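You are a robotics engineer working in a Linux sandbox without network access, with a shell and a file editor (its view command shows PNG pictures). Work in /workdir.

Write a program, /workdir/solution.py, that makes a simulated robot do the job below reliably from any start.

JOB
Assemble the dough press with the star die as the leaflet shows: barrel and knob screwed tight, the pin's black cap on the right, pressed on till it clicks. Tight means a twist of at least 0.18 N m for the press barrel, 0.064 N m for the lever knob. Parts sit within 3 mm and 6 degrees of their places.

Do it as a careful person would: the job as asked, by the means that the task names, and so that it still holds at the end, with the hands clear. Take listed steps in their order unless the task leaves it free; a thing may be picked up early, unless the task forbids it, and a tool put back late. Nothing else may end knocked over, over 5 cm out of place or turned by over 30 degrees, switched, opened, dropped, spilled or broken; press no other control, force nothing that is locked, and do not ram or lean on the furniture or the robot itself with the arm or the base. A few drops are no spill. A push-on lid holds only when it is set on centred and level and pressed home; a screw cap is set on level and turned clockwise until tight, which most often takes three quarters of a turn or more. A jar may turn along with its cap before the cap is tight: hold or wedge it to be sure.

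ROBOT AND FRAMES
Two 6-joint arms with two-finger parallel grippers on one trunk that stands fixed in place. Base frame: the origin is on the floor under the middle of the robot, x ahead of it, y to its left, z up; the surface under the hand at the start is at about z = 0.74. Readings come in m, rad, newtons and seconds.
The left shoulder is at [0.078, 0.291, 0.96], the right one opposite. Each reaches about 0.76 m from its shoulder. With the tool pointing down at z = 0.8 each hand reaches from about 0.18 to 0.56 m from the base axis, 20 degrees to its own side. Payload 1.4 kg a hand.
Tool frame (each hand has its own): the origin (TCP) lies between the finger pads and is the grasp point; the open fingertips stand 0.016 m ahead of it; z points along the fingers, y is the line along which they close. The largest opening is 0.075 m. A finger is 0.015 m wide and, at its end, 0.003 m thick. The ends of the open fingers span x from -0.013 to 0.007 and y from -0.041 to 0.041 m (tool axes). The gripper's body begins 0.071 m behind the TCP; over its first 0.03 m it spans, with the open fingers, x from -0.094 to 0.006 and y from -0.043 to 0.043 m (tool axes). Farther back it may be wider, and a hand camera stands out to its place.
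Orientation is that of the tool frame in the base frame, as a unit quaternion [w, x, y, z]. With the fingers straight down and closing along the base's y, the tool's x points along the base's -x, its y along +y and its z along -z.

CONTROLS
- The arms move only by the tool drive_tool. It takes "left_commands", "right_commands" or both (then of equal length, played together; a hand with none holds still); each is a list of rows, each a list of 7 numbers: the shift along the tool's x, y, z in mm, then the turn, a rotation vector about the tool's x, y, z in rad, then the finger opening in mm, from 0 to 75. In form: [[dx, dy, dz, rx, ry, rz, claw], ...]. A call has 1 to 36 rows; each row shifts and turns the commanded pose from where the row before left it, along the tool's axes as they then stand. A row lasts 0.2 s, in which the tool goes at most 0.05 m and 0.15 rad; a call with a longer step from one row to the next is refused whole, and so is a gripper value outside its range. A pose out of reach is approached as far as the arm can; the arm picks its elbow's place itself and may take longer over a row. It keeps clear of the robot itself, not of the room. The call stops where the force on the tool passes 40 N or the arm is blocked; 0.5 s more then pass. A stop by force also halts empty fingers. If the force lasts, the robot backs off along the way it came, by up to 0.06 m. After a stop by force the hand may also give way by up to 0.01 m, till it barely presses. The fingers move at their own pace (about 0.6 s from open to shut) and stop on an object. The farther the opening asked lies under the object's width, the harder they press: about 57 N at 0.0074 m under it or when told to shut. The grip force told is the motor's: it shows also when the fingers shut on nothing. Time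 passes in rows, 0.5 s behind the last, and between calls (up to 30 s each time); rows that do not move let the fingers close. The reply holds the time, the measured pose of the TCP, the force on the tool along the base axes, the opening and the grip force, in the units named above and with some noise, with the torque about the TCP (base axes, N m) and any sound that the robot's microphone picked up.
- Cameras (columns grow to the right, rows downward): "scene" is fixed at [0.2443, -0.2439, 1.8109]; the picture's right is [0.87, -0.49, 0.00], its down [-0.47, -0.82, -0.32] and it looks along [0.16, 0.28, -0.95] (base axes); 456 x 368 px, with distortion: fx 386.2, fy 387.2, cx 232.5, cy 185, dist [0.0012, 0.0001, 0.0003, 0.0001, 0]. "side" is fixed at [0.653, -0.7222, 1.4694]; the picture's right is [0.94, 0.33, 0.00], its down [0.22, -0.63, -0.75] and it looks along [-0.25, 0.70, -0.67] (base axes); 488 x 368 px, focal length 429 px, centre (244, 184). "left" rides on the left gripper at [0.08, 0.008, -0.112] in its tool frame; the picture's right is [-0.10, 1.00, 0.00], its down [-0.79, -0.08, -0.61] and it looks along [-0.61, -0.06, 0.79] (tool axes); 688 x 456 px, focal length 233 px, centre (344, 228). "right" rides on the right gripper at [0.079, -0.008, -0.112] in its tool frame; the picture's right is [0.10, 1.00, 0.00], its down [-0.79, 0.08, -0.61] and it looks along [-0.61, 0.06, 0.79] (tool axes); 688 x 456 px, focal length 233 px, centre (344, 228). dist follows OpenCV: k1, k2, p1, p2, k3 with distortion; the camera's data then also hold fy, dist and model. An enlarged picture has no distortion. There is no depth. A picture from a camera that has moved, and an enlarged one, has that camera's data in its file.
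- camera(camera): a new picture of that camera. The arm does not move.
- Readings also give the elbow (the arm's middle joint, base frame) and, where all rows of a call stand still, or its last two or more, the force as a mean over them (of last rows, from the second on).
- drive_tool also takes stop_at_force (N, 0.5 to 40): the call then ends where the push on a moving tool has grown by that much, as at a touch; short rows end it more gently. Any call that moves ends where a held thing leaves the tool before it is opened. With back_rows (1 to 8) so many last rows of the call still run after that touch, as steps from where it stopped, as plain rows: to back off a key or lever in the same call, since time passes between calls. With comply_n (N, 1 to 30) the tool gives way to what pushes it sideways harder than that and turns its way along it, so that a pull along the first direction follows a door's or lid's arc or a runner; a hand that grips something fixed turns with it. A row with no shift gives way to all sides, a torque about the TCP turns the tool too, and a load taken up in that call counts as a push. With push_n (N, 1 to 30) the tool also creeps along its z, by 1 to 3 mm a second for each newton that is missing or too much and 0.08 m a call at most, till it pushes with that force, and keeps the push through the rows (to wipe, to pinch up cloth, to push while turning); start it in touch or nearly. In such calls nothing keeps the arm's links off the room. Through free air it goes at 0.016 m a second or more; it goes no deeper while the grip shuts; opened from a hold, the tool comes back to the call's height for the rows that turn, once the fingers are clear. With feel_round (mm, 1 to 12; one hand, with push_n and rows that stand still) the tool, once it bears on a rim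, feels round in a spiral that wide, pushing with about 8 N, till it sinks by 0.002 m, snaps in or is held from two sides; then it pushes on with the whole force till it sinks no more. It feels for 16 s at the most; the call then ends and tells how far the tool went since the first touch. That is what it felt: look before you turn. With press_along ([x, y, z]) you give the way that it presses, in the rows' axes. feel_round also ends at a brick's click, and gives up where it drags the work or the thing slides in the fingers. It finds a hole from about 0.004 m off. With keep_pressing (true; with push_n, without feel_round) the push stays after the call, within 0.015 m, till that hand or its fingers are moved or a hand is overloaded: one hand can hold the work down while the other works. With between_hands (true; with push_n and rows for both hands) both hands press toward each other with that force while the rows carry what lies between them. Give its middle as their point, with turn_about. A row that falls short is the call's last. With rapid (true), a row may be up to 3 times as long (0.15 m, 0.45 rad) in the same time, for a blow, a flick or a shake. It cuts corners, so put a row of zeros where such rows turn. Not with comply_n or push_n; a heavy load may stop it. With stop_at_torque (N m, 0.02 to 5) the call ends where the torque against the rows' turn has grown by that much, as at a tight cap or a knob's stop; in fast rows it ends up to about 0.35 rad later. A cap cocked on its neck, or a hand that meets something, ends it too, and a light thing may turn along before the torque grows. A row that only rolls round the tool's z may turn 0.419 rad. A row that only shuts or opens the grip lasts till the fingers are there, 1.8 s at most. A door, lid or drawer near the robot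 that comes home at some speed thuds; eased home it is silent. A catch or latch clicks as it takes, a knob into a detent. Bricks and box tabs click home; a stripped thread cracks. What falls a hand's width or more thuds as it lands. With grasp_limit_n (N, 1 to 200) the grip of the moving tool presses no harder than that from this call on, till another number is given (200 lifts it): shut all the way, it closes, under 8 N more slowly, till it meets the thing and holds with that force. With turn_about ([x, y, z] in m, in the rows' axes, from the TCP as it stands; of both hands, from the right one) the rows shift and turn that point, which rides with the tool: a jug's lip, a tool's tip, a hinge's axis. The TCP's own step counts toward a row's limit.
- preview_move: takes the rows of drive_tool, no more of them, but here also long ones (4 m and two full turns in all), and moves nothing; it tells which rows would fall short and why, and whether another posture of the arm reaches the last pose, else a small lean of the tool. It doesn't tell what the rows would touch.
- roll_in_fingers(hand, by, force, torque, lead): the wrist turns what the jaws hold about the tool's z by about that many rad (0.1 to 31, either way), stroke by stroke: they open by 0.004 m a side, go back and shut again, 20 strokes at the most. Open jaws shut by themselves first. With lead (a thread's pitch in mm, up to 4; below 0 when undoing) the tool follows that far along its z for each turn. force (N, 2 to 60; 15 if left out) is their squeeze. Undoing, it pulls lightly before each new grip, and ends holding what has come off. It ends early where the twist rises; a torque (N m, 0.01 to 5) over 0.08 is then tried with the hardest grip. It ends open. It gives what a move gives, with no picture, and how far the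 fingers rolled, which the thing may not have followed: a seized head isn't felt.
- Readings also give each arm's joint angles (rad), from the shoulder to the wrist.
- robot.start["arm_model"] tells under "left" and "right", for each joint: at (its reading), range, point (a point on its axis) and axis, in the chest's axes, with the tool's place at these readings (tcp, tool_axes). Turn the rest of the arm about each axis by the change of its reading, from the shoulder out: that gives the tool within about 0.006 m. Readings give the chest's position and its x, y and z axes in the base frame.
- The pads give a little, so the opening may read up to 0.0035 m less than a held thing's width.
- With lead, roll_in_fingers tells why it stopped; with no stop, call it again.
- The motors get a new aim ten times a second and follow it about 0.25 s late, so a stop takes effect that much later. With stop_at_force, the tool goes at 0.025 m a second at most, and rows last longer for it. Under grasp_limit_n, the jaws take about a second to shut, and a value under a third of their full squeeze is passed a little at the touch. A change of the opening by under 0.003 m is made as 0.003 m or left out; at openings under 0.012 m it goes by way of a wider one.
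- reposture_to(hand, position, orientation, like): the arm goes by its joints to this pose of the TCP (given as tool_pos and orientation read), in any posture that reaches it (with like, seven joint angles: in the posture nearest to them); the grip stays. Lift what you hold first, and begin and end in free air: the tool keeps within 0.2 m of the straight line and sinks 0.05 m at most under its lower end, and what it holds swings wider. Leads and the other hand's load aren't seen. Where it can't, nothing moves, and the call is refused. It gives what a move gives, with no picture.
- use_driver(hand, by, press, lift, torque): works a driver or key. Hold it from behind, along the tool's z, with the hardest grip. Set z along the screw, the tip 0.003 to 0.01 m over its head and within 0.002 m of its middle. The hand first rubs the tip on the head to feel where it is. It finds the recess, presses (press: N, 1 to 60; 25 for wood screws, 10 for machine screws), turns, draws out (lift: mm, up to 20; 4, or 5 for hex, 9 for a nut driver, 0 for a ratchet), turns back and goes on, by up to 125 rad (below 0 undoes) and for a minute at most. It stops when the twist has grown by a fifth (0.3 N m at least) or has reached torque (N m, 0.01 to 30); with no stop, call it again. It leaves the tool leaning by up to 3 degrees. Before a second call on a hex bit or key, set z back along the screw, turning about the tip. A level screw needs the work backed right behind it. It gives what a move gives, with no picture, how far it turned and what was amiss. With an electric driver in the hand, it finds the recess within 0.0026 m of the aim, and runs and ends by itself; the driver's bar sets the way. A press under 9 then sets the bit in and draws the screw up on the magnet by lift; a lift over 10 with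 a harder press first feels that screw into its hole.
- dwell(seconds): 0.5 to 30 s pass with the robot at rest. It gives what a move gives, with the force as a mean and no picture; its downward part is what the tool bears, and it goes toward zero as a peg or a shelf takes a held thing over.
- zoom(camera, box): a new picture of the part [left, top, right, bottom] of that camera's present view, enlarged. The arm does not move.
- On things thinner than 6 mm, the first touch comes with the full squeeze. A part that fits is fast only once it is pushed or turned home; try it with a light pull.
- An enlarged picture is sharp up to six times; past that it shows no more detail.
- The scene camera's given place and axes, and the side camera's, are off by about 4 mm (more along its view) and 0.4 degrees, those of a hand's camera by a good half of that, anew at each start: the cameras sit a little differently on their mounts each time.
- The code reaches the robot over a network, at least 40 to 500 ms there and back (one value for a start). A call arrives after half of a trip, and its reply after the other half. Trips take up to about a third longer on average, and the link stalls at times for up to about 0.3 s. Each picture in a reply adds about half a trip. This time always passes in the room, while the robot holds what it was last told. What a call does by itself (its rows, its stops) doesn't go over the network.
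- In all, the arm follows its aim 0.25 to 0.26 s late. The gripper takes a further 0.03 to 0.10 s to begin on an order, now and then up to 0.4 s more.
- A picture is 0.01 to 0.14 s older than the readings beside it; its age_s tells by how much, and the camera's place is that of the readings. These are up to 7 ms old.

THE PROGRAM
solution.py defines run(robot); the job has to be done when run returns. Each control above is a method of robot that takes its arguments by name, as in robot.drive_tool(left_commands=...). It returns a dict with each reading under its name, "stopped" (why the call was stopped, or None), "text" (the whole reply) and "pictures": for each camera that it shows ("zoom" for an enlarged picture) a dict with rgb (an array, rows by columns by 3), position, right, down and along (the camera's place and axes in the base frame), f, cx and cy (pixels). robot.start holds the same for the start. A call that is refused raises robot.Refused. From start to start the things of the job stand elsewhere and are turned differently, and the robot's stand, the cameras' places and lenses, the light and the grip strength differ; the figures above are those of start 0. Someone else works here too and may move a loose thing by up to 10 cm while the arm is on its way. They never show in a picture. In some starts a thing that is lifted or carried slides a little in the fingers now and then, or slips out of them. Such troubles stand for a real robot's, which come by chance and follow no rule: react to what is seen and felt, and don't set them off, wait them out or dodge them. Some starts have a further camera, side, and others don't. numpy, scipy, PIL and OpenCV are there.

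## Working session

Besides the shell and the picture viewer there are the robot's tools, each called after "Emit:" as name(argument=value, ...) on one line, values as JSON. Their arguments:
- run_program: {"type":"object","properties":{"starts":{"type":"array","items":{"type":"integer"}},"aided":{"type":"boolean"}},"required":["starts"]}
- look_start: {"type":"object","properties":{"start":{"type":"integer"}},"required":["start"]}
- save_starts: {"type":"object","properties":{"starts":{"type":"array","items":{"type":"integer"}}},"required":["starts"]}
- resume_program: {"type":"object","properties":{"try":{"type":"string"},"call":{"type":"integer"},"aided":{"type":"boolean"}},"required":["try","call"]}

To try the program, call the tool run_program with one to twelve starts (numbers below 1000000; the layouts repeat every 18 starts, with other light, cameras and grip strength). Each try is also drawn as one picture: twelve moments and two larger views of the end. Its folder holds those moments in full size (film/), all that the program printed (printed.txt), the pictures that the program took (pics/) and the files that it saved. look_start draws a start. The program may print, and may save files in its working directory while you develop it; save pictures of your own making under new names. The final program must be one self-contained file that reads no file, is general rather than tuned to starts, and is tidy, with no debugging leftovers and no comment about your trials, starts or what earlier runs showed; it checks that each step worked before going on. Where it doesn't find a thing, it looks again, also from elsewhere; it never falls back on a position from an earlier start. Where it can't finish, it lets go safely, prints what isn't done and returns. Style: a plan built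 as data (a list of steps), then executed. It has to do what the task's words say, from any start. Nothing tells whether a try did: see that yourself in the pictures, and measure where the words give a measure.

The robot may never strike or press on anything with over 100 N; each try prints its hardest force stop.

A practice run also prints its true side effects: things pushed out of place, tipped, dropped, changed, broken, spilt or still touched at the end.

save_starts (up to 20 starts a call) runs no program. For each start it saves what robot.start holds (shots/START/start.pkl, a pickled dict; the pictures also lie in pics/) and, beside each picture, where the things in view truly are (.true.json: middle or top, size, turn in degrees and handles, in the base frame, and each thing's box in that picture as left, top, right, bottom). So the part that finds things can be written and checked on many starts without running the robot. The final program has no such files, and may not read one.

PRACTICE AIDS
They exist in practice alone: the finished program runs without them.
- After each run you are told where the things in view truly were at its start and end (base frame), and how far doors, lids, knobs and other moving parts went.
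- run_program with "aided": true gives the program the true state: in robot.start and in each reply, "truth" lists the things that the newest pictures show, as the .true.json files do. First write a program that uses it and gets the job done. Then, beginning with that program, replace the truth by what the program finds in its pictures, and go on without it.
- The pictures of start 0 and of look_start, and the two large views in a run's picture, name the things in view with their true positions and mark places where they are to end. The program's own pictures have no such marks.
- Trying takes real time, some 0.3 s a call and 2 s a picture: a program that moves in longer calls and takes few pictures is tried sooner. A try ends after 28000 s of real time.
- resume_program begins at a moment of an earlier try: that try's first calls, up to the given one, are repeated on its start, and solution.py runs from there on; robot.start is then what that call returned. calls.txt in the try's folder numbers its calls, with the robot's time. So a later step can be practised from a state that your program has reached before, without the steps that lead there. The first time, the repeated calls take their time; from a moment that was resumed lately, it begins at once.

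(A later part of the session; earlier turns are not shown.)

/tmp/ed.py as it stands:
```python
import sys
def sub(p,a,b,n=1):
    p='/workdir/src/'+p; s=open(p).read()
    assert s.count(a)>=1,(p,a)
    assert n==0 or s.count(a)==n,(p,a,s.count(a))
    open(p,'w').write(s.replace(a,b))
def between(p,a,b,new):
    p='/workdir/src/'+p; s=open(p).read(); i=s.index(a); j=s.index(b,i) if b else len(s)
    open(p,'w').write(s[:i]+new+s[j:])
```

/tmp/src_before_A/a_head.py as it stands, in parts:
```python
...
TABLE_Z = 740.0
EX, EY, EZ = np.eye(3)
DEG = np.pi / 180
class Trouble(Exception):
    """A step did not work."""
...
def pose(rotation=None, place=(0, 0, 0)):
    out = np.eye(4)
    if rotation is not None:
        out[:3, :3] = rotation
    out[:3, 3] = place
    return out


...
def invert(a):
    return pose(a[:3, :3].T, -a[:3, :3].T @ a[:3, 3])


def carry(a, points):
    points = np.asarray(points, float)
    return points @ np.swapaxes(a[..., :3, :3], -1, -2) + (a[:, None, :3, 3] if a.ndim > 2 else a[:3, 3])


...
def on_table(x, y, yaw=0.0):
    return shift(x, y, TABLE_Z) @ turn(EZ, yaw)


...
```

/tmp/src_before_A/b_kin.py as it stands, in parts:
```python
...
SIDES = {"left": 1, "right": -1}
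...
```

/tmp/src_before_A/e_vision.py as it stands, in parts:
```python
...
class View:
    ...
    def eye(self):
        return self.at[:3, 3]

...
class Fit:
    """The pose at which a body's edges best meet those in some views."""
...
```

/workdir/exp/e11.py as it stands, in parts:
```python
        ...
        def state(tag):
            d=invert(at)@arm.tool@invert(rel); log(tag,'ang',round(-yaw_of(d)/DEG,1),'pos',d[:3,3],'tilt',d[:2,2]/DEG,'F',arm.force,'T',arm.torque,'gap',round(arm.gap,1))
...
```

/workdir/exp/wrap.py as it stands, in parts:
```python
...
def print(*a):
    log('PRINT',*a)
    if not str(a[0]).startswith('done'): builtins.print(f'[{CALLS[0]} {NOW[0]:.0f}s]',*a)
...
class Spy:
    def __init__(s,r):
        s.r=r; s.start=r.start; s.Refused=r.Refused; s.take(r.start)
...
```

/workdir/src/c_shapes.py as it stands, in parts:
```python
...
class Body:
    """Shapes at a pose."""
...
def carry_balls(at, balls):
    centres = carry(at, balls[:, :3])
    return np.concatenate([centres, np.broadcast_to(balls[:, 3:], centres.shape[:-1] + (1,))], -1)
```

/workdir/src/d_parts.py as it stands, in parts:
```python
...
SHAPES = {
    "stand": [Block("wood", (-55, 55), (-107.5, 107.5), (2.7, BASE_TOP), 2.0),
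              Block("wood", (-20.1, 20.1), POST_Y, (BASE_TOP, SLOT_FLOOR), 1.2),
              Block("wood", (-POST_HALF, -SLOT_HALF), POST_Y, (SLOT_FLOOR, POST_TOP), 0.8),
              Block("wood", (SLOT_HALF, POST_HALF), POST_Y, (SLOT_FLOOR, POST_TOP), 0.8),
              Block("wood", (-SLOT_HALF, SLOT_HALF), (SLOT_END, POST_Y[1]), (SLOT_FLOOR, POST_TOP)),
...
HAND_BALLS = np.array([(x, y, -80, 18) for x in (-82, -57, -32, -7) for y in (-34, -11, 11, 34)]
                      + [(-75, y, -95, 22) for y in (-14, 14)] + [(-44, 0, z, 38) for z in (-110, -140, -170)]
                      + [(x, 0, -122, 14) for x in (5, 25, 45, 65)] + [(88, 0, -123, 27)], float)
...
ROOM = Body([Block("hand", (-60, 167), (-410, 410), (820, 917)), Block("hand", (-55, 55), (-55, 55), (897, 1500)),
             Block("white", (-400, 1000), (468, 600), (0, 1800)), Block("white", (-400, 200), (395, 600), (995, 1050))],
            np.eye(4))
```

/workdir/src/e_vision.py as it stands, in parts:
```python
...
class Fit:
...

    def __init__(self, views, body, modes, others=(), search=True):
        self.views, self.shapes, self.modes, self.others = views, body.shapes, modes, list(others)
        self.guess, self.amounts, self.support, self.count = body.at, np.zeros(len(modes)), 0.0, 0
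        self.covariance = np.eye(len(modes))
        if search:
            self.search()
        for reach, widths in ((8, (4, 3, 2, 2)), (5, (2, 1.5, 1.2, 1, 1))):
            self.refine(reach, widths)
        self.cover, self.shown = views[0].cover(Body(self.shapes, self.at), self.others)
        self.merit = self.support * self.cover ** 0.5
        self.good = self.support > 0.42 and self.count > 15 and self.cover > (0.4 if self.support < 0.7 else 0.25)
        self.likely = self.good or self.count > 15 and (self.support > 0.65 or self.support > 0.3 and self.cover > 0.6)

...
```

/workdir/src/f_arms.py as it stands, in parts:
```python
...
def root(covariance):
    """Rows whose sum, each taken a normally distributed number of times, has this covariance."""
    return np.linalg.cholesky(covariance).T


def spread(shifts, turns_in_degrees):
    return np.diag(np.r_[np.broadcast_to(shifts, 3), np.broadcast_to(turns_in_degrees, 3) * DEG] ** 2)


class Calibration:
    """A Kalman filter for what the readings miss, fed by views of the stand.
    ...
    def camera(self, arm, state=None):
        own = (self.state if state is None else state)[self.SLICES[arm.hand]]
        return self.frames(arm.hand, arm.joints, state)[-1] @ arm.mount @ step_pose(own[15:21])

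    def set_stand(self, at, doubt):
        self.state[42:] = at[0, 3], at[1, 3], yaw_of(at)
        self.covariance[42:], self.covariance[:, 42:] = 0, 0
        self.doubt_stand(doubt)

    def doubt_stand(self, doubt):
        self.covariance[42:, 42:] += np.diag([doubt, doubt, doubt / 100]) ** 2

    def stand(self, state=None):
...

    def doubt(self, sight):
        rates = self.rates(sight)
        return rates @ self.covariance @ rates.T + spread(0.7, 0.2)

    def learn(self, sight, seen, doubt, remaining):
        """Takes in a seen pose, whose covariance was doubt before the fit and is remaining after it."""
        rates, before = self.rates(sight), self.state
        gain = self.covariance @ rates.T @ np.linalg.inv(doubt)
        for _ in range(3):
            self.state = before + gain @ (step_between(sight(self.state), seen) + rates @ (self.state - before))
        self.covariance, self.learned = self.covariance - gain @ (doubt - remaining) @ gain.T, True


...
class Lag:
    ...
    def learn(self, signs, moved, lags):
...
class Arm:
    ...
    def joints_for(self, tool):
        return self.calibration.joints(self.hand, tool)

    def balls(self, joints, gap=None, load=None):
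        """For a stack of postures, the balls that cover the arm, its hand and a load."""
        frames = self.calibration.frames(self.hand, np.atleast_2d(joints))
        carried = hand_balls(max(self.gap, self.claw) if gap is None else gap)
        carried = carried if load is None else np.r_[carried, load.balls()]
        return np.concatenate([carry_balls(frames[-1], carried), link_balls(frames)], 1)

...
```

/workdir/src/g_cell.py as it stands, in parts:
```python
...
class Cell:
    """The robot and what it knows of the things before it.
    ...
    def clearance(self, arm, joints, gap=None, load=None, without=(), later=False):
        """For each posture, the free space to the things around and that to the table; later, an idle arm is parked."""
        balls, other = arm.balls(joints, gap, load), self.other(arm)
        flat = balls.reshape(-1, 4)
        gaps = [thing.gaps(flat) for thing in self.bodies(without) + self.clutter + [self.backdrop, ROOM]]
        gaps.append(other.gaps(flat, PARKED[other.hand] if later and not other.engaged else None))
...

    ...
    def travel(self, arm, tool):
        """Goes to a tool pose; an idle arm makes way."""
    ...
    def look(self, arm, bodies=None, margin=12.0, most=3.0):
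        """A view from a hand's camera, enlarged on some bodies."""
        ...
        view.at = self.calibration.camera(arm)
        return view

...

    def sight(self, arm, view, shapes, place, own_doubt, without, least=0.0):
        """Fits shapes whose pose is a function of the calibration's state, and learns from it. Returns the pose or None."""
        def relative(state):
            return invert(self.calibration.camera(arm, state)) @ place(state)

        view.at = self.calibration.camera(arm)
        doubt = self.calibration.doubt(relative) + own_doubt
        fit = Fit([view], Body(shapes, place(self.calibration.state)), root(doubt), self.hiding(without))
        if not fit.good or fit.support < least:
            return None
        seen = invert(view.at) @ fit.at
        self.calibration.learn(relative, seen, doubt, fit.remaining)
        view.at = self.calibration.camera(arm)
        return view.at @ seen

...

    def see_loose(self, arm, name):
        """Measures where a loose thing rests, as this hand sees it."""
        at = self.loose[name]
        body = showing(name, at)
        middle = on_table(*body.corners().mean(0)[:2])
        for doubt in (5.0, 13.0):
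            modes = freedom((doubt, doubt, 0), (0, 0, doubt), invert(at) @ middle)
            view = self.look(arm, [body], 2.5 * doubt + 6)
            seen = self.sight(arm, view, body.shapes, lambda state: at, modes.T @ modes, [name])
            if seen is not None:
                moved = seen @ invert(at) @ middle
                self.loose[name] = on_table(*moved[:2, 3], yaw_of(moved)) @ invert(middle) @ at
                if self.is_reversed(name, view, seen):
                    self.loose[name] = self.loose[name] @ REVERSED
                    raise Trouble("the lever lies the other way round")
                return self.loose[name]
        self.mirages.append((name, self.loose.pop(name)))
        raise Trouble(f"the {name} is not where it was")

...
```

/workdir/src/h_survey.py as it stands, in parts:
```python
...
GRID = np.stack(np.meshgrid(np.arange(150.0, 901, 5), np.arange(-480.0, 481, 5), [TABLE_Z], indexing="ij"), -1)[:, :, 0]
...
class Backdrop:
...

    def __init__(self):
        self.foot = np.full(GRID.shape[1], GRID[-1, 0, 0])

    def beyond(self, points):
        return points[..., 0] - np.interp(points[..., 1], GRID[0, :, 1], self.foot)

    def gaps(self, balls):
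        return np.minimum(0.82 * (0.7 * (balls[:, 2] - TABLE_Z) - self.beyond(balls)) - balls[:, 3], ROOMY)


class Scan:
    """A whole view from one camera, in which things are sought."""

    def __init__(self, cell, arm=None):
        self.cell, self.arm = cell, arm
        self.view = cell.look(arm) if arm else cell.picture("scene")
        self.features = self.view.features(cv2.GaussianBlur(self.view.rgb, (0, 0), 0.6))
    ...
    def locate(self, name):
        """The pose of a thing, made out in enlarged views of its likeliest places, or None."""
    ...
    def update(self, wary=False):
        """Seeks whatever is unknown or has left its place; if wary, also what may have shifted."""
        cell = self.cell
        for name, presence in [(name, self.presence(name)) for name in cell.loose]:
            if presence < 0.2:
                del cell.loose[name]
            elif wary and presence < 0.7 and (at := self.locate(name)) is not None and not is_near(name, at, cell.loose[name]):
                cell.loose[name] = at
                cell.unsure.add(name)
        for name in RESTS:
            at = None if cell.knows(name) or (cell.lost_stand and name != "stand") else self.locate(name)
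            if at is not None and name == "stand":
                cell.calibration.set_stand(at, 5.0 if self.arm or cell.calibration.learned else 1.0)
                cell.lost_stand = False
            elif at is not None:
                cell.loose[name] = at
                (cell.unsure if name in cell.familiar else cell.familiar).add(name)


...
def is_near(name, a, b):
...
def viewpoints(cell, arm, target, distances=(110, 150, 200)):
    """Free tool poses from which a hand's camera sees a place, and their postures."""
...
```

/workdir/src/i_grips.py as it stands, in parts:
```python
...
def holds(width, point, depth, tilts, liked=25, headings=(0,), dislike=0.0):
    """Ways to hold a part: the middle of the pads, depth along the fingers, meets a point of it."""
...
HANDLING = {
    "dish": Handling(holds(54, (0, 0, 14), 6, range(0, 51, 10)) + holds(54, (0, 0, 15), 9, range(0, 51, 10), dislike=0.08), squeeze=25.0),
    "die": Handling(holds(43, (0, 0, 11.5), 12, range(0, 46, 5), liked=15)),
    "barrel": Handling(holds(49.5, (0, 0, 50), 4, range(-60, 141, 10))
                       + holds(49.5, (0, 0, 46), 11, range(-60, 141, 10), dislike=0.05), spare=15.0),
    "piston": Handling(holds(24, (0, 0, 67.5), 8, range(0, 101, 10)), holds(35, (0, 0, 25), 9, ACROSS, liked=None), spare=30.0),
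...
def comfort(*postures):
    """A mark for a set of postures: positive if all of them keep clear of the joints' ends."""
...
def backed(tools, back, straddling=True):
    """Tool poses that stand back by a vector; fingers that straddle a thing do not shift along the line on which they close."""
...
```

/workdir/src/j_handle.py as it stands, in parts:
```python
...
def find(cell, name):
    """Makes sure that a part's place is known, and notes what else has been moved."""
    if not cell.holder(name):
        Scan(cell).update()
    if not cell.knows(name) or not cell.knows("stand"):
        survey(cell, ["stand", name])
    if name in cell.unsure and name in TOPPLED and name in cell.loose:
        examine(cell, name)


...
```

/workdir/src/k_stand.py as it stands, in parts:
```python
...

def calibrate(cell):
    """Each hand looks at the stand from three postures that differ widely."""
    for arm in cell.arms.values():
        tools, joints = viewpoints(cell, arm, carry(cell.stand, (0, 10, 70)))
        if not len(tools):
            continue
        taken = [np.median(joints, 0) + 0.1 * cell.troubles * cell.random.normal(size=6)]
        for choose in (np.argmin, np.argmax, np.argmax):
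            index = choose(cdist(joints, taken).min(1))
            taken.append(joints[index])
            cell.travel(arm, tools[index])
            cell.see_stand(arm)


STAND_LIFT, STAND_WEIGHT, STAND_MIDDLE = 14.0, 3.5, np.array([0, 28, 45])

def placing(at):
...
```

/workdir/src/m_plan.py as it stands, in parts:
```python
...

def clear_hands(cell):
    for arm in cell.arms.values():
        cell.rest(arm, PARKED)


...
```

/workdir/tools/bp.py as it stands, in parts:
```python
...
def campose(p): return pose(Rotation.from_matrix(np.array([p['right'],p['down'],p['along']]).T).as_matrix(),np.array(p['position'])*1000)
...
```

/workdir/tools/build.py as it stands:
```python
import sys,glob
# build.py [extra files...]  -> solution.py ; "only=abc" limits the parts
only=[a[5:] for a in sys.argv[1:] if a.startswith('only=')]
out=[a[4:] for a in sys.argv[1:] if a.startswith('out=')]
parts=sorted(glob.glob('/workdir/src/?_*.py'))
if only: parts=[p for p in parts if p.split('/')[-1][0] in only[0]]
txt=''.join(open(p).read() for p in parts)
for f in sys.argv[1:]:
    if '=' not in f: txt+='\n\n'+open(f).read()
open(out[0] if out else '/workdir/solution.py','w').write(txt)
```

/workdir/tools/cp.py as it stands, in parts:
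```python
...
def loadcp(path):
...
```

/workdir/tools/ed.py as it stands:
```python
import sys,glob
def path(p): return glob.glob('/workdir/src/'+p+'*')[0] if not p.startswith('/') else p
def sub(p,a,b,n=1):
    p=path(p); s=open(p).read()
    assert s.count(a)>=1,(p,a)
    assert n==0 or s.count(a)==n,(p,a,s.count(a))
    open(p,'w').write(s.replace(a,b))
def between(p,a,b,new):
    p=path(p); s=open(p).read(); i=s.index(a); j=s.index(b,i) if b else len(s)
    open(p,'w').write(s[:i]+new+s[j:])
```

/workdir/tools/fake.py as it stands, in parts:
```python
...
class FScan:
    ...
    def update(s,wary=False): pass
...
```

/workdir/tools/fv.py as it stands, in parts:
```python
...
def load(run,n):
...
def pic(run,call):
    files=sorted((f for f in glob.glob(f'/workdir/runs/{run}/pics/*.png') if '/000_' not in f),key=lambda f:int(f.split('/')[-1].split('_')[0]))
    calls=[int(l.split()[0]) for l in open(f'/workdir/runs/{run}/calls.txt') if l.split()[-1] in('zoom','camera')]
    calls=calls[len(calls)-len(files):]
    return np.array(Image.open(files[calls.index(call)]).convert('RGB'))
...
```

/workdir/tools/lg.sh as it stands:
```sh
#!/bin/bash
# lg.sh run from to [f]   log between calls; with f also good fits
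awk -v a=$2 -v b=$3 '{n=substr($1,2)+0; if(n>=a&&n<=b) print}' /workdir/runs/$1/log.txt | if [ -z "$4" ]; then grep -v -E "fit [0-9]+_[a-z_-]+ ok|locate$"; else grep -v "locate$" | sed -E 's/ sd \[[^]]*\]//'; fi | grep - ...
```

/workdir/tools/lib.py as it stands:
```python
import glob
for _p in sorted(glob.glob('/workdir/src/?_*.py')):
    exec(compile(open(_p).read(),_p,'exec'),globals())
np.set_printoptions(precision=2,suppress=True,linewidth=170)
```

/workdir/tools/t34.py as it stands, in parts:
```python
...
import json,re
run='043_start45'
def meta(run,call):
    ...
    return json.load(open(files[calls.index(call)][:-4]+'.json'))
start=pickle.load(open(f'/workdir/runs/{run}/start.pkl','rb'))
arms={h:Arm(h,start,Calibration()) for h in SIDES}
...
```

```bash
cd /workdir; cat > /tmp/e3.py <<'EOF'
import sys; sys.path.insert(0,'/workdir/tools')
from ed import *
between('g_cell','    def sight(self','    def see_loose','''    def sight(self, arm, view, shapes, place, own_doubt, without, least=0.0, surprises=()):
        """Fits shapes whose pose is a function of the calibration's state, and learns from it. Returns the pose or None.

        While the fit is poor, it is tried anew with each of some surprises added to the calibration's covariance.
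        """
        def relative(state):
            return invert(self.calibration.camera(arm, state)) @ place(state)

        view.at = self.calibration.camera(arm)
        body, hiding, best = Body(shapes, place(self.calibration.state)), self.hiding(without), None
        for count, surprise in enumerate((0.0, *surprises)):
            doubt = self.calibration.doubt(relative, surprise) + own_doubt
            fit = Fit([view], body, root(doubt), hiding, start=1.2 * self.random.normal(size=6) if count > 2 else 0.0)
            if fit.good and fit.support > least and np.linalg.norm(fit.amounts) < (5.5 if count else np.inf):
                best, least = (fit, doubt, surprise), fit.support + 0.1
                if fit.support > 0.78:
                    break
        if best is None:
            return None
        fit, doubt, surprise = best
        seen = invert(view.at) @ fit.at
        self.calibration.learn(relative, seen, doubt, fit.remaining, surprise)
        view.at = self.calibration.camera(arm)
        return view.at @ seen

    def see_stand(self, arm, view=None, widely=False):
        """The stand's pose as a hand's camera sees it; widely allows for a hand that is far from where it is thought."""
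        slight, great = self.calibration.surprise(4), self.calibration.surprise(2, arm.hand)
        for margin, least, surprises in ((12, 0.72, [slight]), (26, 0.55, [slight] + ([great] * 7 if widely else [3 * slight]))):
            view = view or self.look(arm, [Body(SHAPES["stand"], self.stand)], margin)
            seen = self.sight(arm, view, SHAPES["stand"], self.calibration.stand, spread(0.3, 0.2), ["stand"], least, surprises)
            if seen is not None:
                return seen
            view = None
        self.lost_stand = True
        raise Trouble("the stand is not where it was")

''')
sub('e_vision','def __init__(self, views, body, modes, others=(), search=True):','def __init__(self, views, body, modes, others=(), search=True, start=0.0):')
sub('e_vision','body.at, np.zeros(len(modes)), 0.0, 0','body.at, np.zeros(len(modes)) + start, 0.0, 0')
sub('f_arms','''    def __init__(self):
        self.state, self.learned = np.zeros(45), False
        self.covariance = np.diag(np.r_[self.ARM_SPREAD, self.ARM_SPREAD, 0, 0, 0] ** 2)
''','''    def __init__(self):
        self.begin(np.eye(4))

    def begin(self, stand):
        """Knows nothing but the stand's pose."""
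        self.state = np.zeros(45)
        self.covariance = sum(self.surprise(0, hand) for hand in SIDES)
        self.set_stand(stand, 1.0)

    def surprise(self, stand, hand=None):
        """The covariance of a shift of the stand by some mm, and of an arm of which nothing is known."""
        spreads = np.r_[np.zeros(42), stand, stand, stand / 100]
        if hand:
            spreads[self.SLICES[hand]] = self.ARM_SPREAD
        return np.diag(spreads ** 2)
''')
sub('f_arms','''        self.covariance[42:, 42:] += np.diag([doubt, doubt, doubt / 100]) ** 2
''','''        self.covariance += self.surprise(doubt)
''')
sub('f_arms','''    def doubt(self, sight):
        rates = self.rates(sight)
        return rates @ self.covariance @ rates.T''','''    def doubt(self, sight, surprise):
        rates = self.rates(sight)
        return rates @ (self.covariance + surprise) @ rates.T''')
sub('f_arms','''    def learn(self, sight, seen, doubt, remaining):''','''    def learn(self, sight, seen, doubt, remaining, surprise):''')
sub('f_arms','''        gain = self.covariance @ rates.T @ np.linalg.inv(doubt)''','''        gain = (self.covariance + surprise) @ rates.T @ np.linalg.inv(doubt)''')
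sub('f_arms','''        self.covariance, self.learned = self.covariance - gain @ (doubt - remaining) @ gain.T, True''','''        self.covariance += surprise - gain @ (doubt - remaining) @ gain.T''')
sub('h_survey','5.0 if self.arm or cell.calibration.learned else 1.0','5.0')
between('k_stand','def calibrate(cell):','STAND_LIFT,','''def measure_hand(cell, arm):
    """A hand looks at the stand from postures that differ widely, until it finds it where it expects it."""
    tools, joints = viewpoints(cell, arm, carry(cell.stand, (0, 10, 70)))
    if not len(tools):
        return
    taken = [np.median(joints, 0) + 0.1 * cell.troubles * cell.random.normal(size=6)]
    for count, choose in enumerate([np.argmin] + [np.argmax] * 5):
        index = choose(cdist(joints, taken).min(1))
        taken.append(joints[index])
        cell.travel(arm, tools[index])
        expected = invert(cell.stand) @ arm.tool
        found = invert(cell.see_stand(arm, widely=True)) @ arm.tool
        if count >= 2 and np.linalg.norm((found - expected)[:3, 3]) < 5:
            break


def calibrate(cell):
    """Measures both hands against the stand, and once more if that has been moved meanwhile."""
    at = cell.stand
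    for _ in range(2):
        cell.calibration.begin(at)
        for arm in cell.arms.values():
            measure_hand(cell, arm)
        clear_hands(cell)
        before, at = at, Scan(cell).locate("stand")
        if at is None or is_near("stand", at, before):
            return


''')
sub('m_plan','''        clear_hands(cell)
        Scan(cell).update()''','''        Scan(cell).update()''')
EOF
python3 /tmp/e3.py; grep -n "learned\|\.doubt(\|\.learn(" src/*.py tools/fake.py exp/wrap.py; grep -n "see_stand\|def sight\|Scan" tools/fake.py
```

```text
src/g_cell.py:98:            arm.lag.learn(signs, arm.joints - before, arm.aim - arm.joints)
src/g_cell.py:237:            doubt = self.calibration.doubt(relative, surprise) + own_doubt
src/g_cell.py:247:        self.calibration.learn(relative, seen, doubt, fit.remaining, surprise)
30:Cell.see_stand=lambda s,arm,view=None: s.stand
38:class FScan:
43:G['Scan']=FScan
```

```bash
cd /workdir; sed -i 's/^Cell.see_stand=lambda s,arm,view=None: s.stand/Cell.see_stand=lambda s,arm,view=None,widely=False: s.stand/' tools/fake.py; sed -n 36,44p tools/fake.py; python3 tools/build.py; cat > tools/t36.py <<'EOF'
from fv import *
import json,re,time,types
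run='043_start45'
def meta(run,call):
    files=sorted((f for f in glob.glob(f'/workdir/runs/{run}/pics/*.png') if '/000_' not in f),key=lambda f:int(f.split('/')[-1].split('_')[0]))
    calls=[int(l.split()[0]) for l in open(f'/workdir/runs/{run}/calls.txt') if l.split()[-1] in('zoom','camera')]
    calls=calls[len(calls)-len(files):]
    return json.load(open(files[calls.index(call)][:-4]+'.json'))
start=pickle.load(open(f'/workdir/runs/{run}/start.pkl','rb'))
fi=Fit.__init__
def f2(s,*a,**k):
    fi(s,*a,**k); print(f'{s.support:.2f}/{np.linalg.norm(s.amounts):.1f}',end=' ')
Fit.__init__=f2
for seq in ((31,33,35,52,104,138,140,141,142),(50,70,68,104,137),(35,104,52,85,138),(140,141,142,104,35,52)):
    cell=Cell(types.SimpleNamespace(start=start)); cell.calibration.begin(on_table(517.31,45.73,-81.46*DEG))
    for n in seq:
        d=load(run,n); v=d['view']; m=meta(run,d['call'])
        arm=cell.arms['left' if n<140 else 'right']
        arm.joints=joints_for(arm.hand,campose(m)@invert(arm.mount))
        cell.look=lambda *a,**k: v
        print(n,end=': '); exp=invert(cell.stand)@arm.tool
        try: f=invert(cell.see_stand(arm,widely=True))@arm.tool; print(' surprise',(f-exp)[:3,3].round(1),placing(cell.stand)*[1,1,1/DEG])
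        except Trouble: print('FAIL')
    print((cell.calibration.state[:21]/Calibration.ARM_SPREAD).round(1))
EOF
tools/py t36.py
```

```text
Cell.see_load=lambda s,arm: True
G['holds_width']=lambda arm,w: np.array([True])
class FScan:
    def __init__(s,cell,arm=None): pass
    def update(s,wary=False): pass
    def map_backdrop(s): pass
    def map_clutter(s): pass
G['Scan']=FScan
def wrap_fn(name,fmt):
31: 0.96/3.0  surprise [15.9 -6.6  9.7] [517.54  45.72 -81.6 ]
33: 0.96/3.0  surprise [-1.1  5.1 10.4] [517.62  45.77 -82.1 ]
35: 0.44/5.1 0.53/3.6 0.44/5.1 0.53/3.6 0.91/1.4  surprise [-10.2  -4.1 -12.1] [517.76  45.52 -81.88]
52: 0.96/2.0  surprise [ 2.3 -0.1  4.6] [517.81  45.54 -81.82]
104: 0.95/2.2  surprise [2.4 4.1 9.4] [517.93  45.55 -81.89]
138: 0.93/1.3  surprise [-0.  -0.4 -0.5] [517.97  45.55 -81.95]
140: 0.91/1.3  surprise [10.3 -0.6 -2.2] [517.77  45.71 -82.2 ]
141: 0.93/0.8  surprise [1.8 0.4 0.3] [517.92  45.79 -82.05]
142: 0.96/2.2  surprise [-0.2  1.4  1.9] [517.85  45.69 -81.94]
[ 0.2 -0.2 -0.4 -1.7 -1.3 -0.7 -0.6  0.2 -0.5 -0.8 -0.4 -0.1 -2.9  0.2 -0.2 -0.5 -0.1  1.   0.1  0.5  0.4]
50: 0.97/3.0  surprise [16.6 -6.   7.8] [517.53  45.74 -81.63]
70: 0.96/1.9  surprise [-4.2 -2.2 -0.9] [517.62  45.75 -82.  ]
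68: 0.95/2.6  surprise [-4.3  0.2 -3.7] [517.65  45.74 -81.95]
104: 0.95/1.7  surprise [ 0.2 -2.3  0. ] [517.67  45.73 -81.97]
137: 0.95/2.2  surprise [ 0.7 -2.6 -0.5] [517.69  45.72 -82.04]
[ 0.3 -0.1 -0.2 -1.7 -1.3 -0.7 -0.5  0.2 -0.5 -0.5 -0.6  0.3 -2.6  0.1 -0.4 -0.7  1.   1.  -0.6  0.5  0.5]
35: 0.91/2.9  surprise [13.6 -9.4 -7.6] [517.48  45.66 -81.4 ]
104: 0.95/2.5  surprise [ 1.1 -3.5  9.9] [517.63  45.7  -81.82]
52: 0.96/2.2  surprise [-1.7  0.3  1.9] [517.68  45.7  -81.95]
85: 0.94/1.2  surprise [ 0.7  0.  -1. ] [517.69  45.69 -81.99]
138: 0.94/1.3  surprise [-0.1 -1.2 -0.6] [517.7   45.69 -82.  ]
[ 0.1 -0.1 -0.3 -1.7 -1.3 -0.7 -0.6  0.3 -0.3 -0.5 -0.3 -0.1 -2.7  0.3 -0.1 -0.5 -0.   0.9  0.   0.4  0.4]
140: 0.91/1.5  surprise [10.7 -1.1 -2.1] [517.28  45.81 -81.69]
141: 0.93/0.7  surprise [ 1.1  0.6 -0. ] [517.29  45.82 -81.7 ]
142: 0.96/2.1  surprise [0.  1.5 1.6] [517.27  45.79 -81.64]
104: 0.95/2.9  surprise [ 8.  -6.9 16.1] [517.54  45.8  -81.94]
35: 0.91/2.3  surprise [ -2.2  -2.8 -10.3] [517.6   45.74 -81.83]
52: 0.96/2.4  surprise [-1.9  0.3  2. ] [517.66  45.74 -81.92]
[ 0.2 -0.3 -0.2 -1.6 -1.3 -0.8 -0.5  0.5 -0.5 -0.9 -0.4  0.3 -2.6  0.1 -0.2 -0.4  0.1  0.8  0.   0.5  0.4]
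```

```bash
cd /workdir; sed -i 's/    def map_clutter(s): pass/    def map_clutter(s): pass\n    def locate(s,name): return None/' tools/fake.py; tools/lg.sh 043_start45 280 300 | grep -v -E "rate_poses|stud_ev"; awk '$1>=290 && $1<=298' runs/043_start45/moves.txt | cut -c1-200;  tools/lg.sh 043_start45 528 1000 | grep -v -E "rate_poses|stud_ev|slide " | cut -c1-170
```

```text
[285 422s] slide right off [0.6 -0.3 -2.8]
[285 422s] enter right 12.20 7.00 -> [467.4 118.8 821.2 -0.2 -0.1 -112.4] 
[286 424s] slide right 2.00 off [-0. -0.5 2.1]
[286 424s] bottom right 3.00 -> .. 
[291 428s] inspect barrel right .. -> (right, [-0.4 0.4 6.4 -0.2 -0.5 0.]) 
[291 428s] true stand [472. 118. -112.] believed [474.29 116. -112.33] die [0.2 -8.5 86.] barrel [-0.2 -7.6 116.]
[291 428s] STEP 7 screw the barrel tight cpu 46
[291 428s] stroke_plan barrel -> (left, [3.6 -2.1 52.2 -161.1 43.2 43.2], 2.36) 
[294 438s] see_threaded left barrel -> ([472.7 118.3 820.2 -0.4 -0.1 -112.3], 5.49) 
[296 442s] LAG left off 22 [9. 32. 48. -51. -20. -4.] [[2.0, 0.0, -0.0, -3.0, -3.0, -0.0], [3.0, 8.0, 6.0, 7.0, 5.0, 4.0]] settle
[297 442s] TROUBLE the left arm did not get where it was sent check_arrival<ca<move<settle<straddle<screw_tight
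[297 442s] PRINT trouble with 'screw the barrel tight': the left arm did not get where it was sent
292 {} right n19 claw 62 pos [ 226.5 -335.8 1013. ] F [ 0.2  0.6 -0.6] T [-0.04 -0.05 -0.05] gap 61.2 grip 0.0
293 {} left n18 claw 62 pos [460.8 126.2 915.8] F [-2.   1.2  0.5] T [-0.03  0.03 -0.03] gap 61.2 grip 0.0
295 {} left n5 claw 62 pos [465.5 120.8 914.8] F [-0.4  0.9  0.1] T [ 0.02  0.01 -0.01] gap 61.2 grip 0.0
296 {} left n4 claw 62 pos [471.6 122.7 905.2] F [-1.4 -1.5 10.6] T [0.21 0.21 0.05] gap 61.2 grip 0.0
298 {} left n3 claw 62 pos [471.8 122.6 906. ] F [-1.   0.2  1.9] T [0.01 0.04 0.03] gap 61.2 grip 0.3
[530 862s] pick <pin left hold 10 mark 0.61 rest None> 
[531 869s] text: heard: thud
[531 869s] PRINT INJECTED DROP pin at [445. 43. 1015.]
[531 869s] TROUBLE the left arm was stopped: the held thing has left the tool move<go<go<travel<approach<fetch<insert_pin
[531 869s] PRINT trouble with 'push the pin in from the left': the left arm was stopped: the held thing has left the tool
[538 880s] survey .. 
[539 880s] STEP 10 push the pin in from the left cpu 85
[540 880s] plan_haul pin .. -> <pin left hold 10 mark 0.61 rest None> 
[543 888s] fit 0457_pin- BAD sup 0.01 cov 0.00 n 185 f 697 moved [-0.2 1. -0. -0. -0. -0.] sd [0.8 1.4 0.7 0.2 0.2 5.] sight
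[544 888s] fit 0458_pin- BAD sup 0.01 cov 0.00 n 161 f 629 moved [4.8 -4.5 0. 0. 0. 0.] sd [1. 1.8 0.7 0.2 0.2 13.] sight
[544 888s] TROUBLE the pin is not where it was see_loose<close_on<pick<fetch<insert_pin
[544 888s] PRINT trouble with 'push the pin in from the left': the pin is not where it was
[551 900s] survey .. 
[551 900s] STEP 10 push the pin in from the left cpu 86
[555 900s] survey .. 
[555 900s] plan_haul pin .. -> <pin left hold 12 mark 0.58 rest None> 
[571 929s] TRUE-MOVE pivot pin 12 mm to [268. -93. 748.] tilt 97
[573 932s] fit 0470_pin BAD sup 0.41 cov 0.64 n 301 f 648 moved [2.3 -2. -2.9 -0.9 -2.1 -0.] sd [0.4 0.1 0.1 0.2 0.5 0.7] see_load
[575 932s] fit 0473_pin BAD sup 0.32 cov 0.64 n 137 f 372 moved [-7. -2.9 -5.3 -0.5 2.6 -0.2] sd [2.6 0.5 2.3 0.5 1.7 0.7] <genexpr>
[575 932s] fit 0478_pin BAD sup 0.40 cov 0.62 n 172 f 372 moved [8.2 -1.4 5. 0.1 -2.7 -0.] sd [2.6 0.3 0.2 0.4 2.7 0.7] <genexpr>
[575 932s] fit 0479_pin BAD sup 0.36 cov 0.59 n 193 f 372 moved [4.3 -0.4 1.4 0.3 -5.1 0.1] sd [2.7 0.2 0.6 0.4 2. 0.7] <genexpr>
[575 932s] pick <pin left hold 12 mark 0.58 rest None> 
[579 942s] fit 0483_pin BAD sup 0.32 cov 0.49 n 137 f 352 moved [2.8 -0.4 1.6 0. -0.7 0.] sd [1.9 0.4 2.1 0.4 1.2 0.7] <genexpr>
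[579 942s] fit 0484_pin BAD sup 0.38 cov 0.60 n 160 f 352 moved [-8.1 0.2 1.2 0.4 8.8 -0.] sd [0.8 0.4 0.4 0.4 0.9 0.7] <genexpr>
[579 942s] fit 0488_pin BAD sup 0.25 cov 0.57 n 181 f 352 moved [7.8 -1.8 3.9 0.1 -3.5 0.] sd [2.4 0.3 0.2 0.4 2.1 0.7] <genexpr>
[579 942s] fit 0489_pin BAD sup 0.30 cov 0.56 n 194 f 352 moved [1.7 -2.4 2.2 0.3 -1.1 0.] sd [1.9 0.2 0.5 0.4 1.3 0.7] <genexpr>
[583 951s] LAG right off 1 [2. 35. -52. 23. -2. 1.] [[1.0, 14.0, -30.0, 6.0, 0.0, -1.0], [2.0, 16.0, 14.0, 9.0, 3.0, 4.0]] settle
[584 953s] LAG right off 1 [2. 32. -44. 20. -6. 3.] [[1.0, 15.0, -30.0, 8.0, 1.0, -1.0], [2.0, 17.0, 16.0, 10.0, 3.0, 4.0]] glide
[586 956s] hold_post -> right 
[602 976s] wiggle left off [-1.2 -0.2 3.7]
[619 991s] advance_pin left -> 3.33 
[627 1000s] inspect pin left .. -> (left, [0.7 -0.1 3.6 0.7 -1.1 -0.]) 
[627 1000s] true stand [472. 115. -111.] believed [473.73 109.38 -111.9] lever [-0.3 6.3 184.] pin [-5. 77.3 179.]
[627 1000s] STEP 11 press the cap on from the right till it clicks cpu 92
[628 1000s] plan_haul cap .. -> <cap right hold 0 mark 0.70 rest None> 
[640 1018s] pick <cap right hold 0 mark 0.70 rest None> 
[641 1023s] PRINT INJECTED DROP cap at [503. -178. 789.]
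[641 1023s] TROUBLE the right arm was stopped: the held thing has left the tool move<go<go<travel<approach<fetch<press_cap
[641 1023s] PRINT trouble with 'press the cap on from the right till it clicks': the right arm was stopped: the held thing has left the tool
[650 1038s] survey .. 
[651 1038s] STEP 11 press the cap on from the right till it clicks cpu 95
[659 1061s] LAG right off 3 [8. 37. -49. 6. -10. 10.] [[3.0, 14.0, -30.0, 11.0, -0.0, 1.0], [3.0, 13.0, 10.0, 4.0, 4.0, 5.0]] go
[661 1065s] LAG right off 1 [6. 47. -74. 40. 5. -8.] [[3.0, 14.0, -30.0, 11.0, -0.0, 1.0], [3.0, 13.0, 10.0, 4.0, 4.0, 5.0]] go
[662 1065s] examine cap 
[662 1065s] plan_haul cap .. -> <cap right hold 28 mark 0.13 rest (array([401., -285., 756.]), 110)> 
[672 1085s] pick <cap right hold 28 mark 0.13 rest (array([401., -285., 756.]), 110)> 
[682 1105s] TRUE-MOVE pin cap 10 mm to [405. -289. 751.] tilt 90
[684 1107s] put_down <cap right hold 28 mark 0.13 rest (array([401., -285., 756.]), 110)> 
[694 1130s] examine cap 
[694 1130s] plan_haul cap .. -> <cap right hold 22 mark 0.23 rest (array([410., -294., 756.]), 110)> 
[702 1144s] pick <cap right hold 22 mark 0.23 rest (array([410., -294., 756.]), 110)> 
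[703 1151s] LAG right off 2 [9. 29. -42. 25. -7. -3.] [[6.0, 13.0, -27.0, 8.0, -5.0, 3.0], [6.0, 9.0, 9.0, 6.0, 6.0, 7.0]] go
[711 1162s] TRUE-MOVE pin cap 14 mm to [424. -287. 751.] tilt 90
[712 1163s] TRUE-MOVE pin cap 4 mm to [420. -287. 751.] tilt 90
[713 1163s] put_down <cap right hold 22 mark 0.23 rest (array([410., -294., 756.]), 110)> 
[726 1201s] examine cap 
[726 1201s] plan_haul cap .. -> <cap right hold 10 mark 0.38 rest None> 
[734 1218s] pick <cap right hold 10 mark 0.38 rest None> 
[735 1221s] STOP drive_tool stopped in row 10 (right hand): the held thing left the tool; the commanded pose is now the measured one
[735 1221s] TROUBLE the right arm was stopped: stopped in row 10 (right hand): the held thing left the tool; the commanded pose is now the measured one move<go<go<travel<
[735 1221s] PRINT trouble with 'press the cap on from the right till it clicks': the right arm was stopped: stopped in row 10 (right hand): the held thing left the tool; 
[745 1233s] survey .. 
[745 1233s] STEP 11 press the cap on from the right till it clicks cpu 118
[750 1247s] LAG left off 18 [2. -12. 84. -54. -6. -0.] [[0.0, -6.0, 4.0, -12.0, -0.0, -0.0], [3.0, 16.0, 7.0, 9.0, 10.0, 4.0]] go
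[756 1259s] examine cap 
[756 1259s] plan_haul cap .. -> <cap right hold 28 mark 0.13 rest (array([401., -285., 756.]), 110)> 
[764 1275s] pick <cap right hold 28 mark 0.13 rest (array([401., -285., 756.]), 110)> 
[773 1295s] TRUE-MOVE pin cap 9 mm to [404. -277. 751.] tilt 90
[775 1297s] put_down <cap right hold 28 mark 0.13 rest (array([401., -285., 756.]), 110)> 
[785 1318s] examine cap 
[785 1318s] plan_haul cap .. -> <cap right hold 13 mark 0.23 rest (array([410., -294., 751.]), 90)> 
[795 1338s] pick <cap right hold 13 mark 0.23 rest (array([410., -294., 751.]), 90)> 
[802 1353s] TRUE-MOVE pin cap 4 mm to [414. -281. 751.] tilt 90
[804 1355s] put_down <cap right hold 13 mark 0.23 rest (array([410., -294., 751.]), 90)> 
[807 1365s] LAG left off 10 [1. 4. 40. -47. -9. 5.] [[0.0, -6.0, 4.0, -12.0, -0.0, -0.0], [3.0, 16.0, 7.0, 9.0, 10.0, 4.0]] go
[815 1386s] LAG left off 12 [7. -23. 35. -23. -9. 7.] [[0.0, -6.0, 4.0, -12.0, -0.0, -0.0], [3.0, 16.0, 7.0, 9.0, 10.0, 4.0]] go
[816 1386s] examine cap 
[816 1386s] plan_haul cap .. -> <cap right hold 10 mark 0.38 rest None> 
[826 1407s] pick <cap right hold 10 mark 0.38 rest None> 
[837 1438s] TRUE-MOVE pivot pin 4 mm to [545. 88. 919.] tilt 90
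[839 1441s] touch_pin -> left 
[882 1500s] TRUE-MOVE pivot pin 4 mm to [547. 92. 919.] tilt 91
[891 1513s] TRUE-MOVE pivot pin 4 mm to [546. 92. 919.] tilt 90
[915 1545s] TRUE-MOVE pivot pin 4 mm to [546. 92. 919.] tilt 91
[937 1574s] start_cap right left 
[940 1579s] squeeze left right [10. 1.5 16.3] 
[945 1583s] inspect cap right .. -> (right, [1. -0.1 0.1 0.2 -0.1 -0.]) 
[945 1583s] TROUBLE the cap did not click press_cap
[945 1583s] PRINT trouble with 'press the cap on from the right till it clicks': the cap did not click
[950 1600s] survey .. 
[951 1600s] STEP 11 press the cap on from the right till it clicks cpu 144
[960 1623s] touch_pin -> left 
[968 1633s] text: heard: snap
[969 1635s] squeeze left right [-2.5 -0. 21.] 
[972 1639s] true stand [472. 115. -111.] believed [474.98 108.68 -111.42] pin [-1.9 77.5 179.] cap [31. 78.3 179.]
[972 1639s] STEP 12 set the knob on the stud cpu 146
[973 1639s] plan_haul knob .. -> <knob left hold 4 mark 0.65 rest None> 
[975 1652s] LAG left off 7 [-1. 3. 41. 3. 8. 9.] [[7.0, -6.0, 8.0, -2.0, 1.0, 11.0], [3.0, 16.0, 11.0, 8.0, 8.0, 5.0]] go
[977 1654s] LAG left off 6 [4. 1. 48. -27. -3. 1.] [[7.0, -6.0, 8.0, -2.0, 1.0, 11.0], [3.0, 16.0, 11.0, 8.0, 8.0, 5.0]] settle
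[978 1656s] LAG left off 5 [4. 1. 44. -28. 1. -1.] [[6.0, -8.0, 9.0, -5.0, 2.0, 11.0], [2.0, 13.0, 13.0, 10.0, 7.0, 5.0]] glide
[983 1664s] LAG left off 5 [3. -24. 46. -27. -5. -2.] [[6.0, -11.0, 19.0, -11.0, 1.0, 8.0], [2.0, 11.0, 11.0, 9.0, 6.0, 8.0]] glide
[984 1665s] LAG left off 4 [2. -13. 49. -30. 0. 4.] [[6.0, -11.0, 22.0, -12.0, 1.0, 8.0], [2.0, 12.0, 14.0, 11.0, 6.0, 8.0]] glide
[985 1666s] LAG left off 2 [3. -23. 42. -26. 0. -2.] [[6.0, -11.0, 24.0, -13.0, 1.0, 8.0], [2.0, 12.0, 16.0, 12.0, 6.0, 8.0]] glide
[986 1666s] fit 1395_knob BAD sup 0.39 cov 0.94 n 214 f 699 moved [0.8 -1.1 1.4 0. -0.1 0.] sd [0.4 0.5 0.2 0.2 0.2 5.] sight
[991 1671s] pick <knob left hold 4 mark 0.65 rest None> 
[992 1678s] LAG left off 3 [6. -32. 42. -4. 13. -8.] [[6.0, -11.0, 24.0, -13.0, 1.0, 8.0], [2.0, 12.0, 16.0, 12.0, 6.0, 8.0]] go
```

```bash
cd /workdir; ls runs/043_start56/*.pkl | tr '\n' ' '; cat tools/cp.py; cat > tools/t37.py <<'EOF'
from cp import *
from fv import *
cell,d=loadcp('043_start56/tp_454.pkl')
at=cell.loose['pin']; print(at.round(2)); print(cell.backdrop.foot[::8].round(), GRID[0,::8,1])
h=HANDLING['pin']; arm=cell.arms['left']
tools=at@h.rolls[None]@h.holds[:,None]; flat=tools.reshape(-1,4,4)
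for lift in (60,30,15):
    post=[arm.joints_for(backed(flat,lift*EZ*s)) for s in (0,.4,1)]
    m=comfort(*post); ab=(carry_balls(flat, HAND_BALLS) @ [0, 0, 1, -1] > TABLE_Z).all(1)
    ok=np.flatnonzero((m>0)&ab); print(lift,(m>0).sum(),len(ok))
    for i in ok[:40]:
        print(divmod(i,24),m[i].round(2),[np.round(np.ravel(cell.clearance(arm,p[i:i+1],h.wide,later=True))) for p in post], [round(t.gaps(arm.balls(post[0][i],h.wide)[0]).min()) for t in cell.clutter+[cell.backdrop,ROOM]])
EOF
tools/py t37.py | head -50
```

```text
runs/043_start56/cp_0.pkl runs/043_start56/cp_118.pkl runs/043_start56/cp_148.pkl runs/043_start56/cp_20.pkl runs/043_start56/cp_224.pkl runs/043_start56/cp_260.pkl runs/043_start56/cp_33.pkl runs/043_start56/cp_404.pkl runs/043_start56/cp_423.pkl runs/043_start56/cp_429.pkl runs/043_start56/cp_435.pkl runs/043_start56/cp_441.pkl runs/043_start56/cp_447.pkl runs/043_start56/cp_453.pkl runs/043_start56/cp_49.pkl runs/043_start56/cp_86.pkl runs/043_start56/start.pkl runs/043_start56/tp_415.pkl runs/043_start56/tp_424.pkl runs/043_start56/tp_430.pkl runs/043_start56/tp_436.pkl runs/043_start56/tp_442.pkl runs/043_start56/tp_448.pkl runs/043_start56/tp_454.pkl # load a checkpoint into the offline harness
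from fake import *
import re
src=open('/workdir/exp/wrap.py').read()
exec(src[src.index('def dec('):src.index('def save(')],G)
def loadcp(path):
    d=pickle.load(open('/workdir/runs/'+path,'rb')); cell=Cell(Robot()); cell.__dict__.update(G['dec'](d['cell'],Robot()).__dict__); return cell,d
[[  0.03   0.98   0.21 627.78]
 [ -0.13   0.21  -0.97 326.5 ]
 [ -0.99   0.     0.13 743.81]
 [  0.     0.     0.     1.  ]]
[857. 777. 737. 737. 737. 737. 737. 737. 737. 737. 737. 737. 737. 737. 742. 897. 897. 897. 897. 897. 897. 897. 897. 897. 897.] [-480. -440. -400. -360. -320. -280. -240. -200. -160. -120.  -80.  -40.    0.   40.   80.  120.  160.  200.  240.  280.  320.  360.  400.  440.  480.]
60 73 38
(np.int64(11), np.int64(21)) 0.6 [array([-32., -12.]), array([-25.,   0.]), array([-18.,  18.])] [25, 25, 25, 25]
(np.int64(12), np.int64(20)) 0.76 [array([-33., -15.]), array([-23.,  -8.]), array([-19.,   1.])] [25, 25, 25, 25]
(np.int64(12), np.int64(21)) 0.77 [array([-27., -12.]), array([-18.,   0.]), array([-6., 19.])] [25, 25, 25, 25]
(np.int64(12), np.int64(22)) 0.61 [array([-16.,  -7.]), array([-9., 11.]), array([15., 38.])] [25, 25, 25, 25]
(np.int64(13), np.int64(20)) 0.77 [array([-22., -14.]), array([-19.,  -8.]), array([-12.,   1.])] [25, 25, 25, 25]
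(np.int64(13), np.int64(21)) 0.78 [array([-19., -11.]), array([-13.,   1.]), array([ 4., 19.])] [25, 25, 25, 25]
(np.int64(13), np.int64(22)) 0.77 [array([-13.,  -7.]), array([ 3., 11.]), array([25., 38.])] [25, 25, 25, 25]
(np.int64(14), np.int64(20)) 0.78 [array([-12., -15.]), array([-10.,  -9.]), array([-3.,  1.])] [25, 25, 25, 25]
(np.int64(14), np.int64(21)) 0.78 [array([ -9., -12.]), array([-2.,  0.]), array([16., 19.])] [25, 25, 25, 25]
(np.int64(14), np.int64(22)) 0.79 [array([ 0., -7.]), array([15., 11.]), array([25., 38.])] [25, 25, 25, 25]
(np.int64(14), np.int64(23)) 0.62 [array([10., -1.]), array([18., 21.]), array([25., 55.])] [25, 25, 25, 25]
(np.int64(17), np.int64(21)) 0.72 [array([-29., -11.]), array([-20.,   1.]), array([-11.,  19.])] [25, 25, 25, 25]
(np.int64(18), np.int64(11)) 0.48 [array([13., -3.]), array([17., 20.]), array([25., 54.])] [25, 25, 25, 25]
(np.int64(19), np.int64(20)) 0.77 [array([-21., -14.]), array([-19.,  -8.]), array([-12.,   2.])] [25, 25, 25, 25]
(np.int64(19), np.int64(21)) 0.78 [array([-18., -11.]), array([-12.,   1.]), array([ 5., 20.])] [25, 25, 25, 25]
(np.int64(19), np.int64(22)) 0.77 [array([-12.,  -6.]), array([ 4., 12.]), array([25., 39.])] [25, 25, 25, 25]
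(np.int64(20), np.int64(8)) 0.58 [array([ 12., -14.]), array([14., -8.]), array([23.,  2.])] [25, 25, 25, 25]
(np.int64(20), np.int64(9)) 0.56 [array([ 13., -11.]), array([15.,  1.]), array([25., 19.])] [25, 25, 25, 25]
(np.int64(20), np.int64(10)) 0.59 [array([13., -7.]), array([17., 11.]), array([25., 39.])] [25, 25, 25, 25]
(np.int64(20), np.int64(11)) 0.64 [array([13., -1.]), array([18., 22.]), array([25., 55.])] [25, 25, 25, 25]
(np.int64(21), np.int64(20)) 0.78 [array([ -3., -15.]), array([-3., -9.]), array([2., 1.])] [25, 25, 25, 25]
(np.int64(21), np.int64(21)) 0.79 [array([ -2., -12.]), array([4., 1.]), array([23., 19.])] [25, 25, 25, 25]
(np.int64(21), np.int64(22)) 0.8 [array([ 7., -7.]), array([18., 11.]), array([25., 38.])] [25, 25, 25, 25]
(np.int64(21), np.int64(23)) 0.68 [array([13., -1.]), array([19., 21.]), array([25., 55.])] [25, 25, 25, 25]
(np.int64(22), np.int64(9)) 0.69 [array([ 13., -11.]), array([16.,  1.]), array([25., 19.])] [25, 25, 25, 25]
(np.int64(22), np.int64(10)) 0.71 [array([13., -6.]), array([18., 12.]), array([25., 39.])] [25, 25, 25, 25]
(np.int64(22), np.int64(11)) 0.75 [array([13., -0.]), array([19., 22.]), array([25., 56.])] [25, 25, 25, 25]
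(np.int64(23), np.int64(20)) 0.79 [array([ 13., -16.]), array([14., -9.]), array([22.,  0.])] [25, 25, 25, 25]
(np.int64(23), np.int64(21)) 0.79 [array([ 13., -13.]), array([15., -1.]), array([25., 18.])] [25, 25, 25, 25]
(np.int64(23), np.int64(22)) 0.78 [array([13., -8.]), array([17., 10.]), array([25., 37.])] [25, 25, 25, 25]
(np.int64(23), np.int64(23)) 0.76 [array([13., -3.]), array([18., 20.]), array([25., 53.])] [25, 25, 25, 25]
(np.int64(24), np.int64(9)) 0.75 [array([ 13., -12.]), array([16.,  1.]), array([25., 19.])] [25, 25, 25, 25]
(np.int64(24), np.int64(10)) 0.76 [array([13., -7.]), array([17., 11.]), array([25., 38.])] [25, 25, 25, 25]
(np.int64(24), np.int64(11)) 0.76 [array([13., -1.]), array([19., 21.]), array([25., 55.])] [25, 25, 25, 25]
(np.int64(25), np.int64(21)) 0.77 [array([ 13., -14.]), array([15., -1.]), array([25., 17.])] [25, 25, 25, 25]
(np.int64(25), np.int64(22)) 0.76 [array([13., -9.]), array([16.,  9.]), array([25., 36.])] [25, 25, 25, 25]
(np.int64(25), np.int64(23)) 0.76 [array([13., -4.]), array([17., 19.]), array([25., 52.])] [25, 25, 25, 25]
(np.int64(26), np.int64(11)) 0.73 [array([13., -6.]), array([15., 16.]), array([17., 50.])] [25, 25, 25, 13]
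30 74 38
(np.int64(11), np.int64(21)) 0.6 [array([-32., -12.]), array([-26.,  -6.]), array([-25.,   3.])] [25, 25, 25, 25]
(np.int64(12), np.int64(20)) 0.76 [array([-33., -15.]), array([-29., -12.]), array([-21.,  -7.])] [25, 25, 25, 25]
(np.int64(12), np.int64(21)) 0.77 [array([-27., -12.]), array([-21.,  -6.]), array([-19.,   3.])] [25, 25, 25, 25]
(np.int64(12), np.int64(22)) 0.61 [array([-16.,  -7.]), array([-12.,   2.]), array([-4., 15.])] [25, 25, 25, 25]
(np.int64(13), np.int64(20)) 0.77 [array([-22., -14.]), array([-20., -11.]), array([-20.,  -6.])] [25, 25, 25, 25]
```

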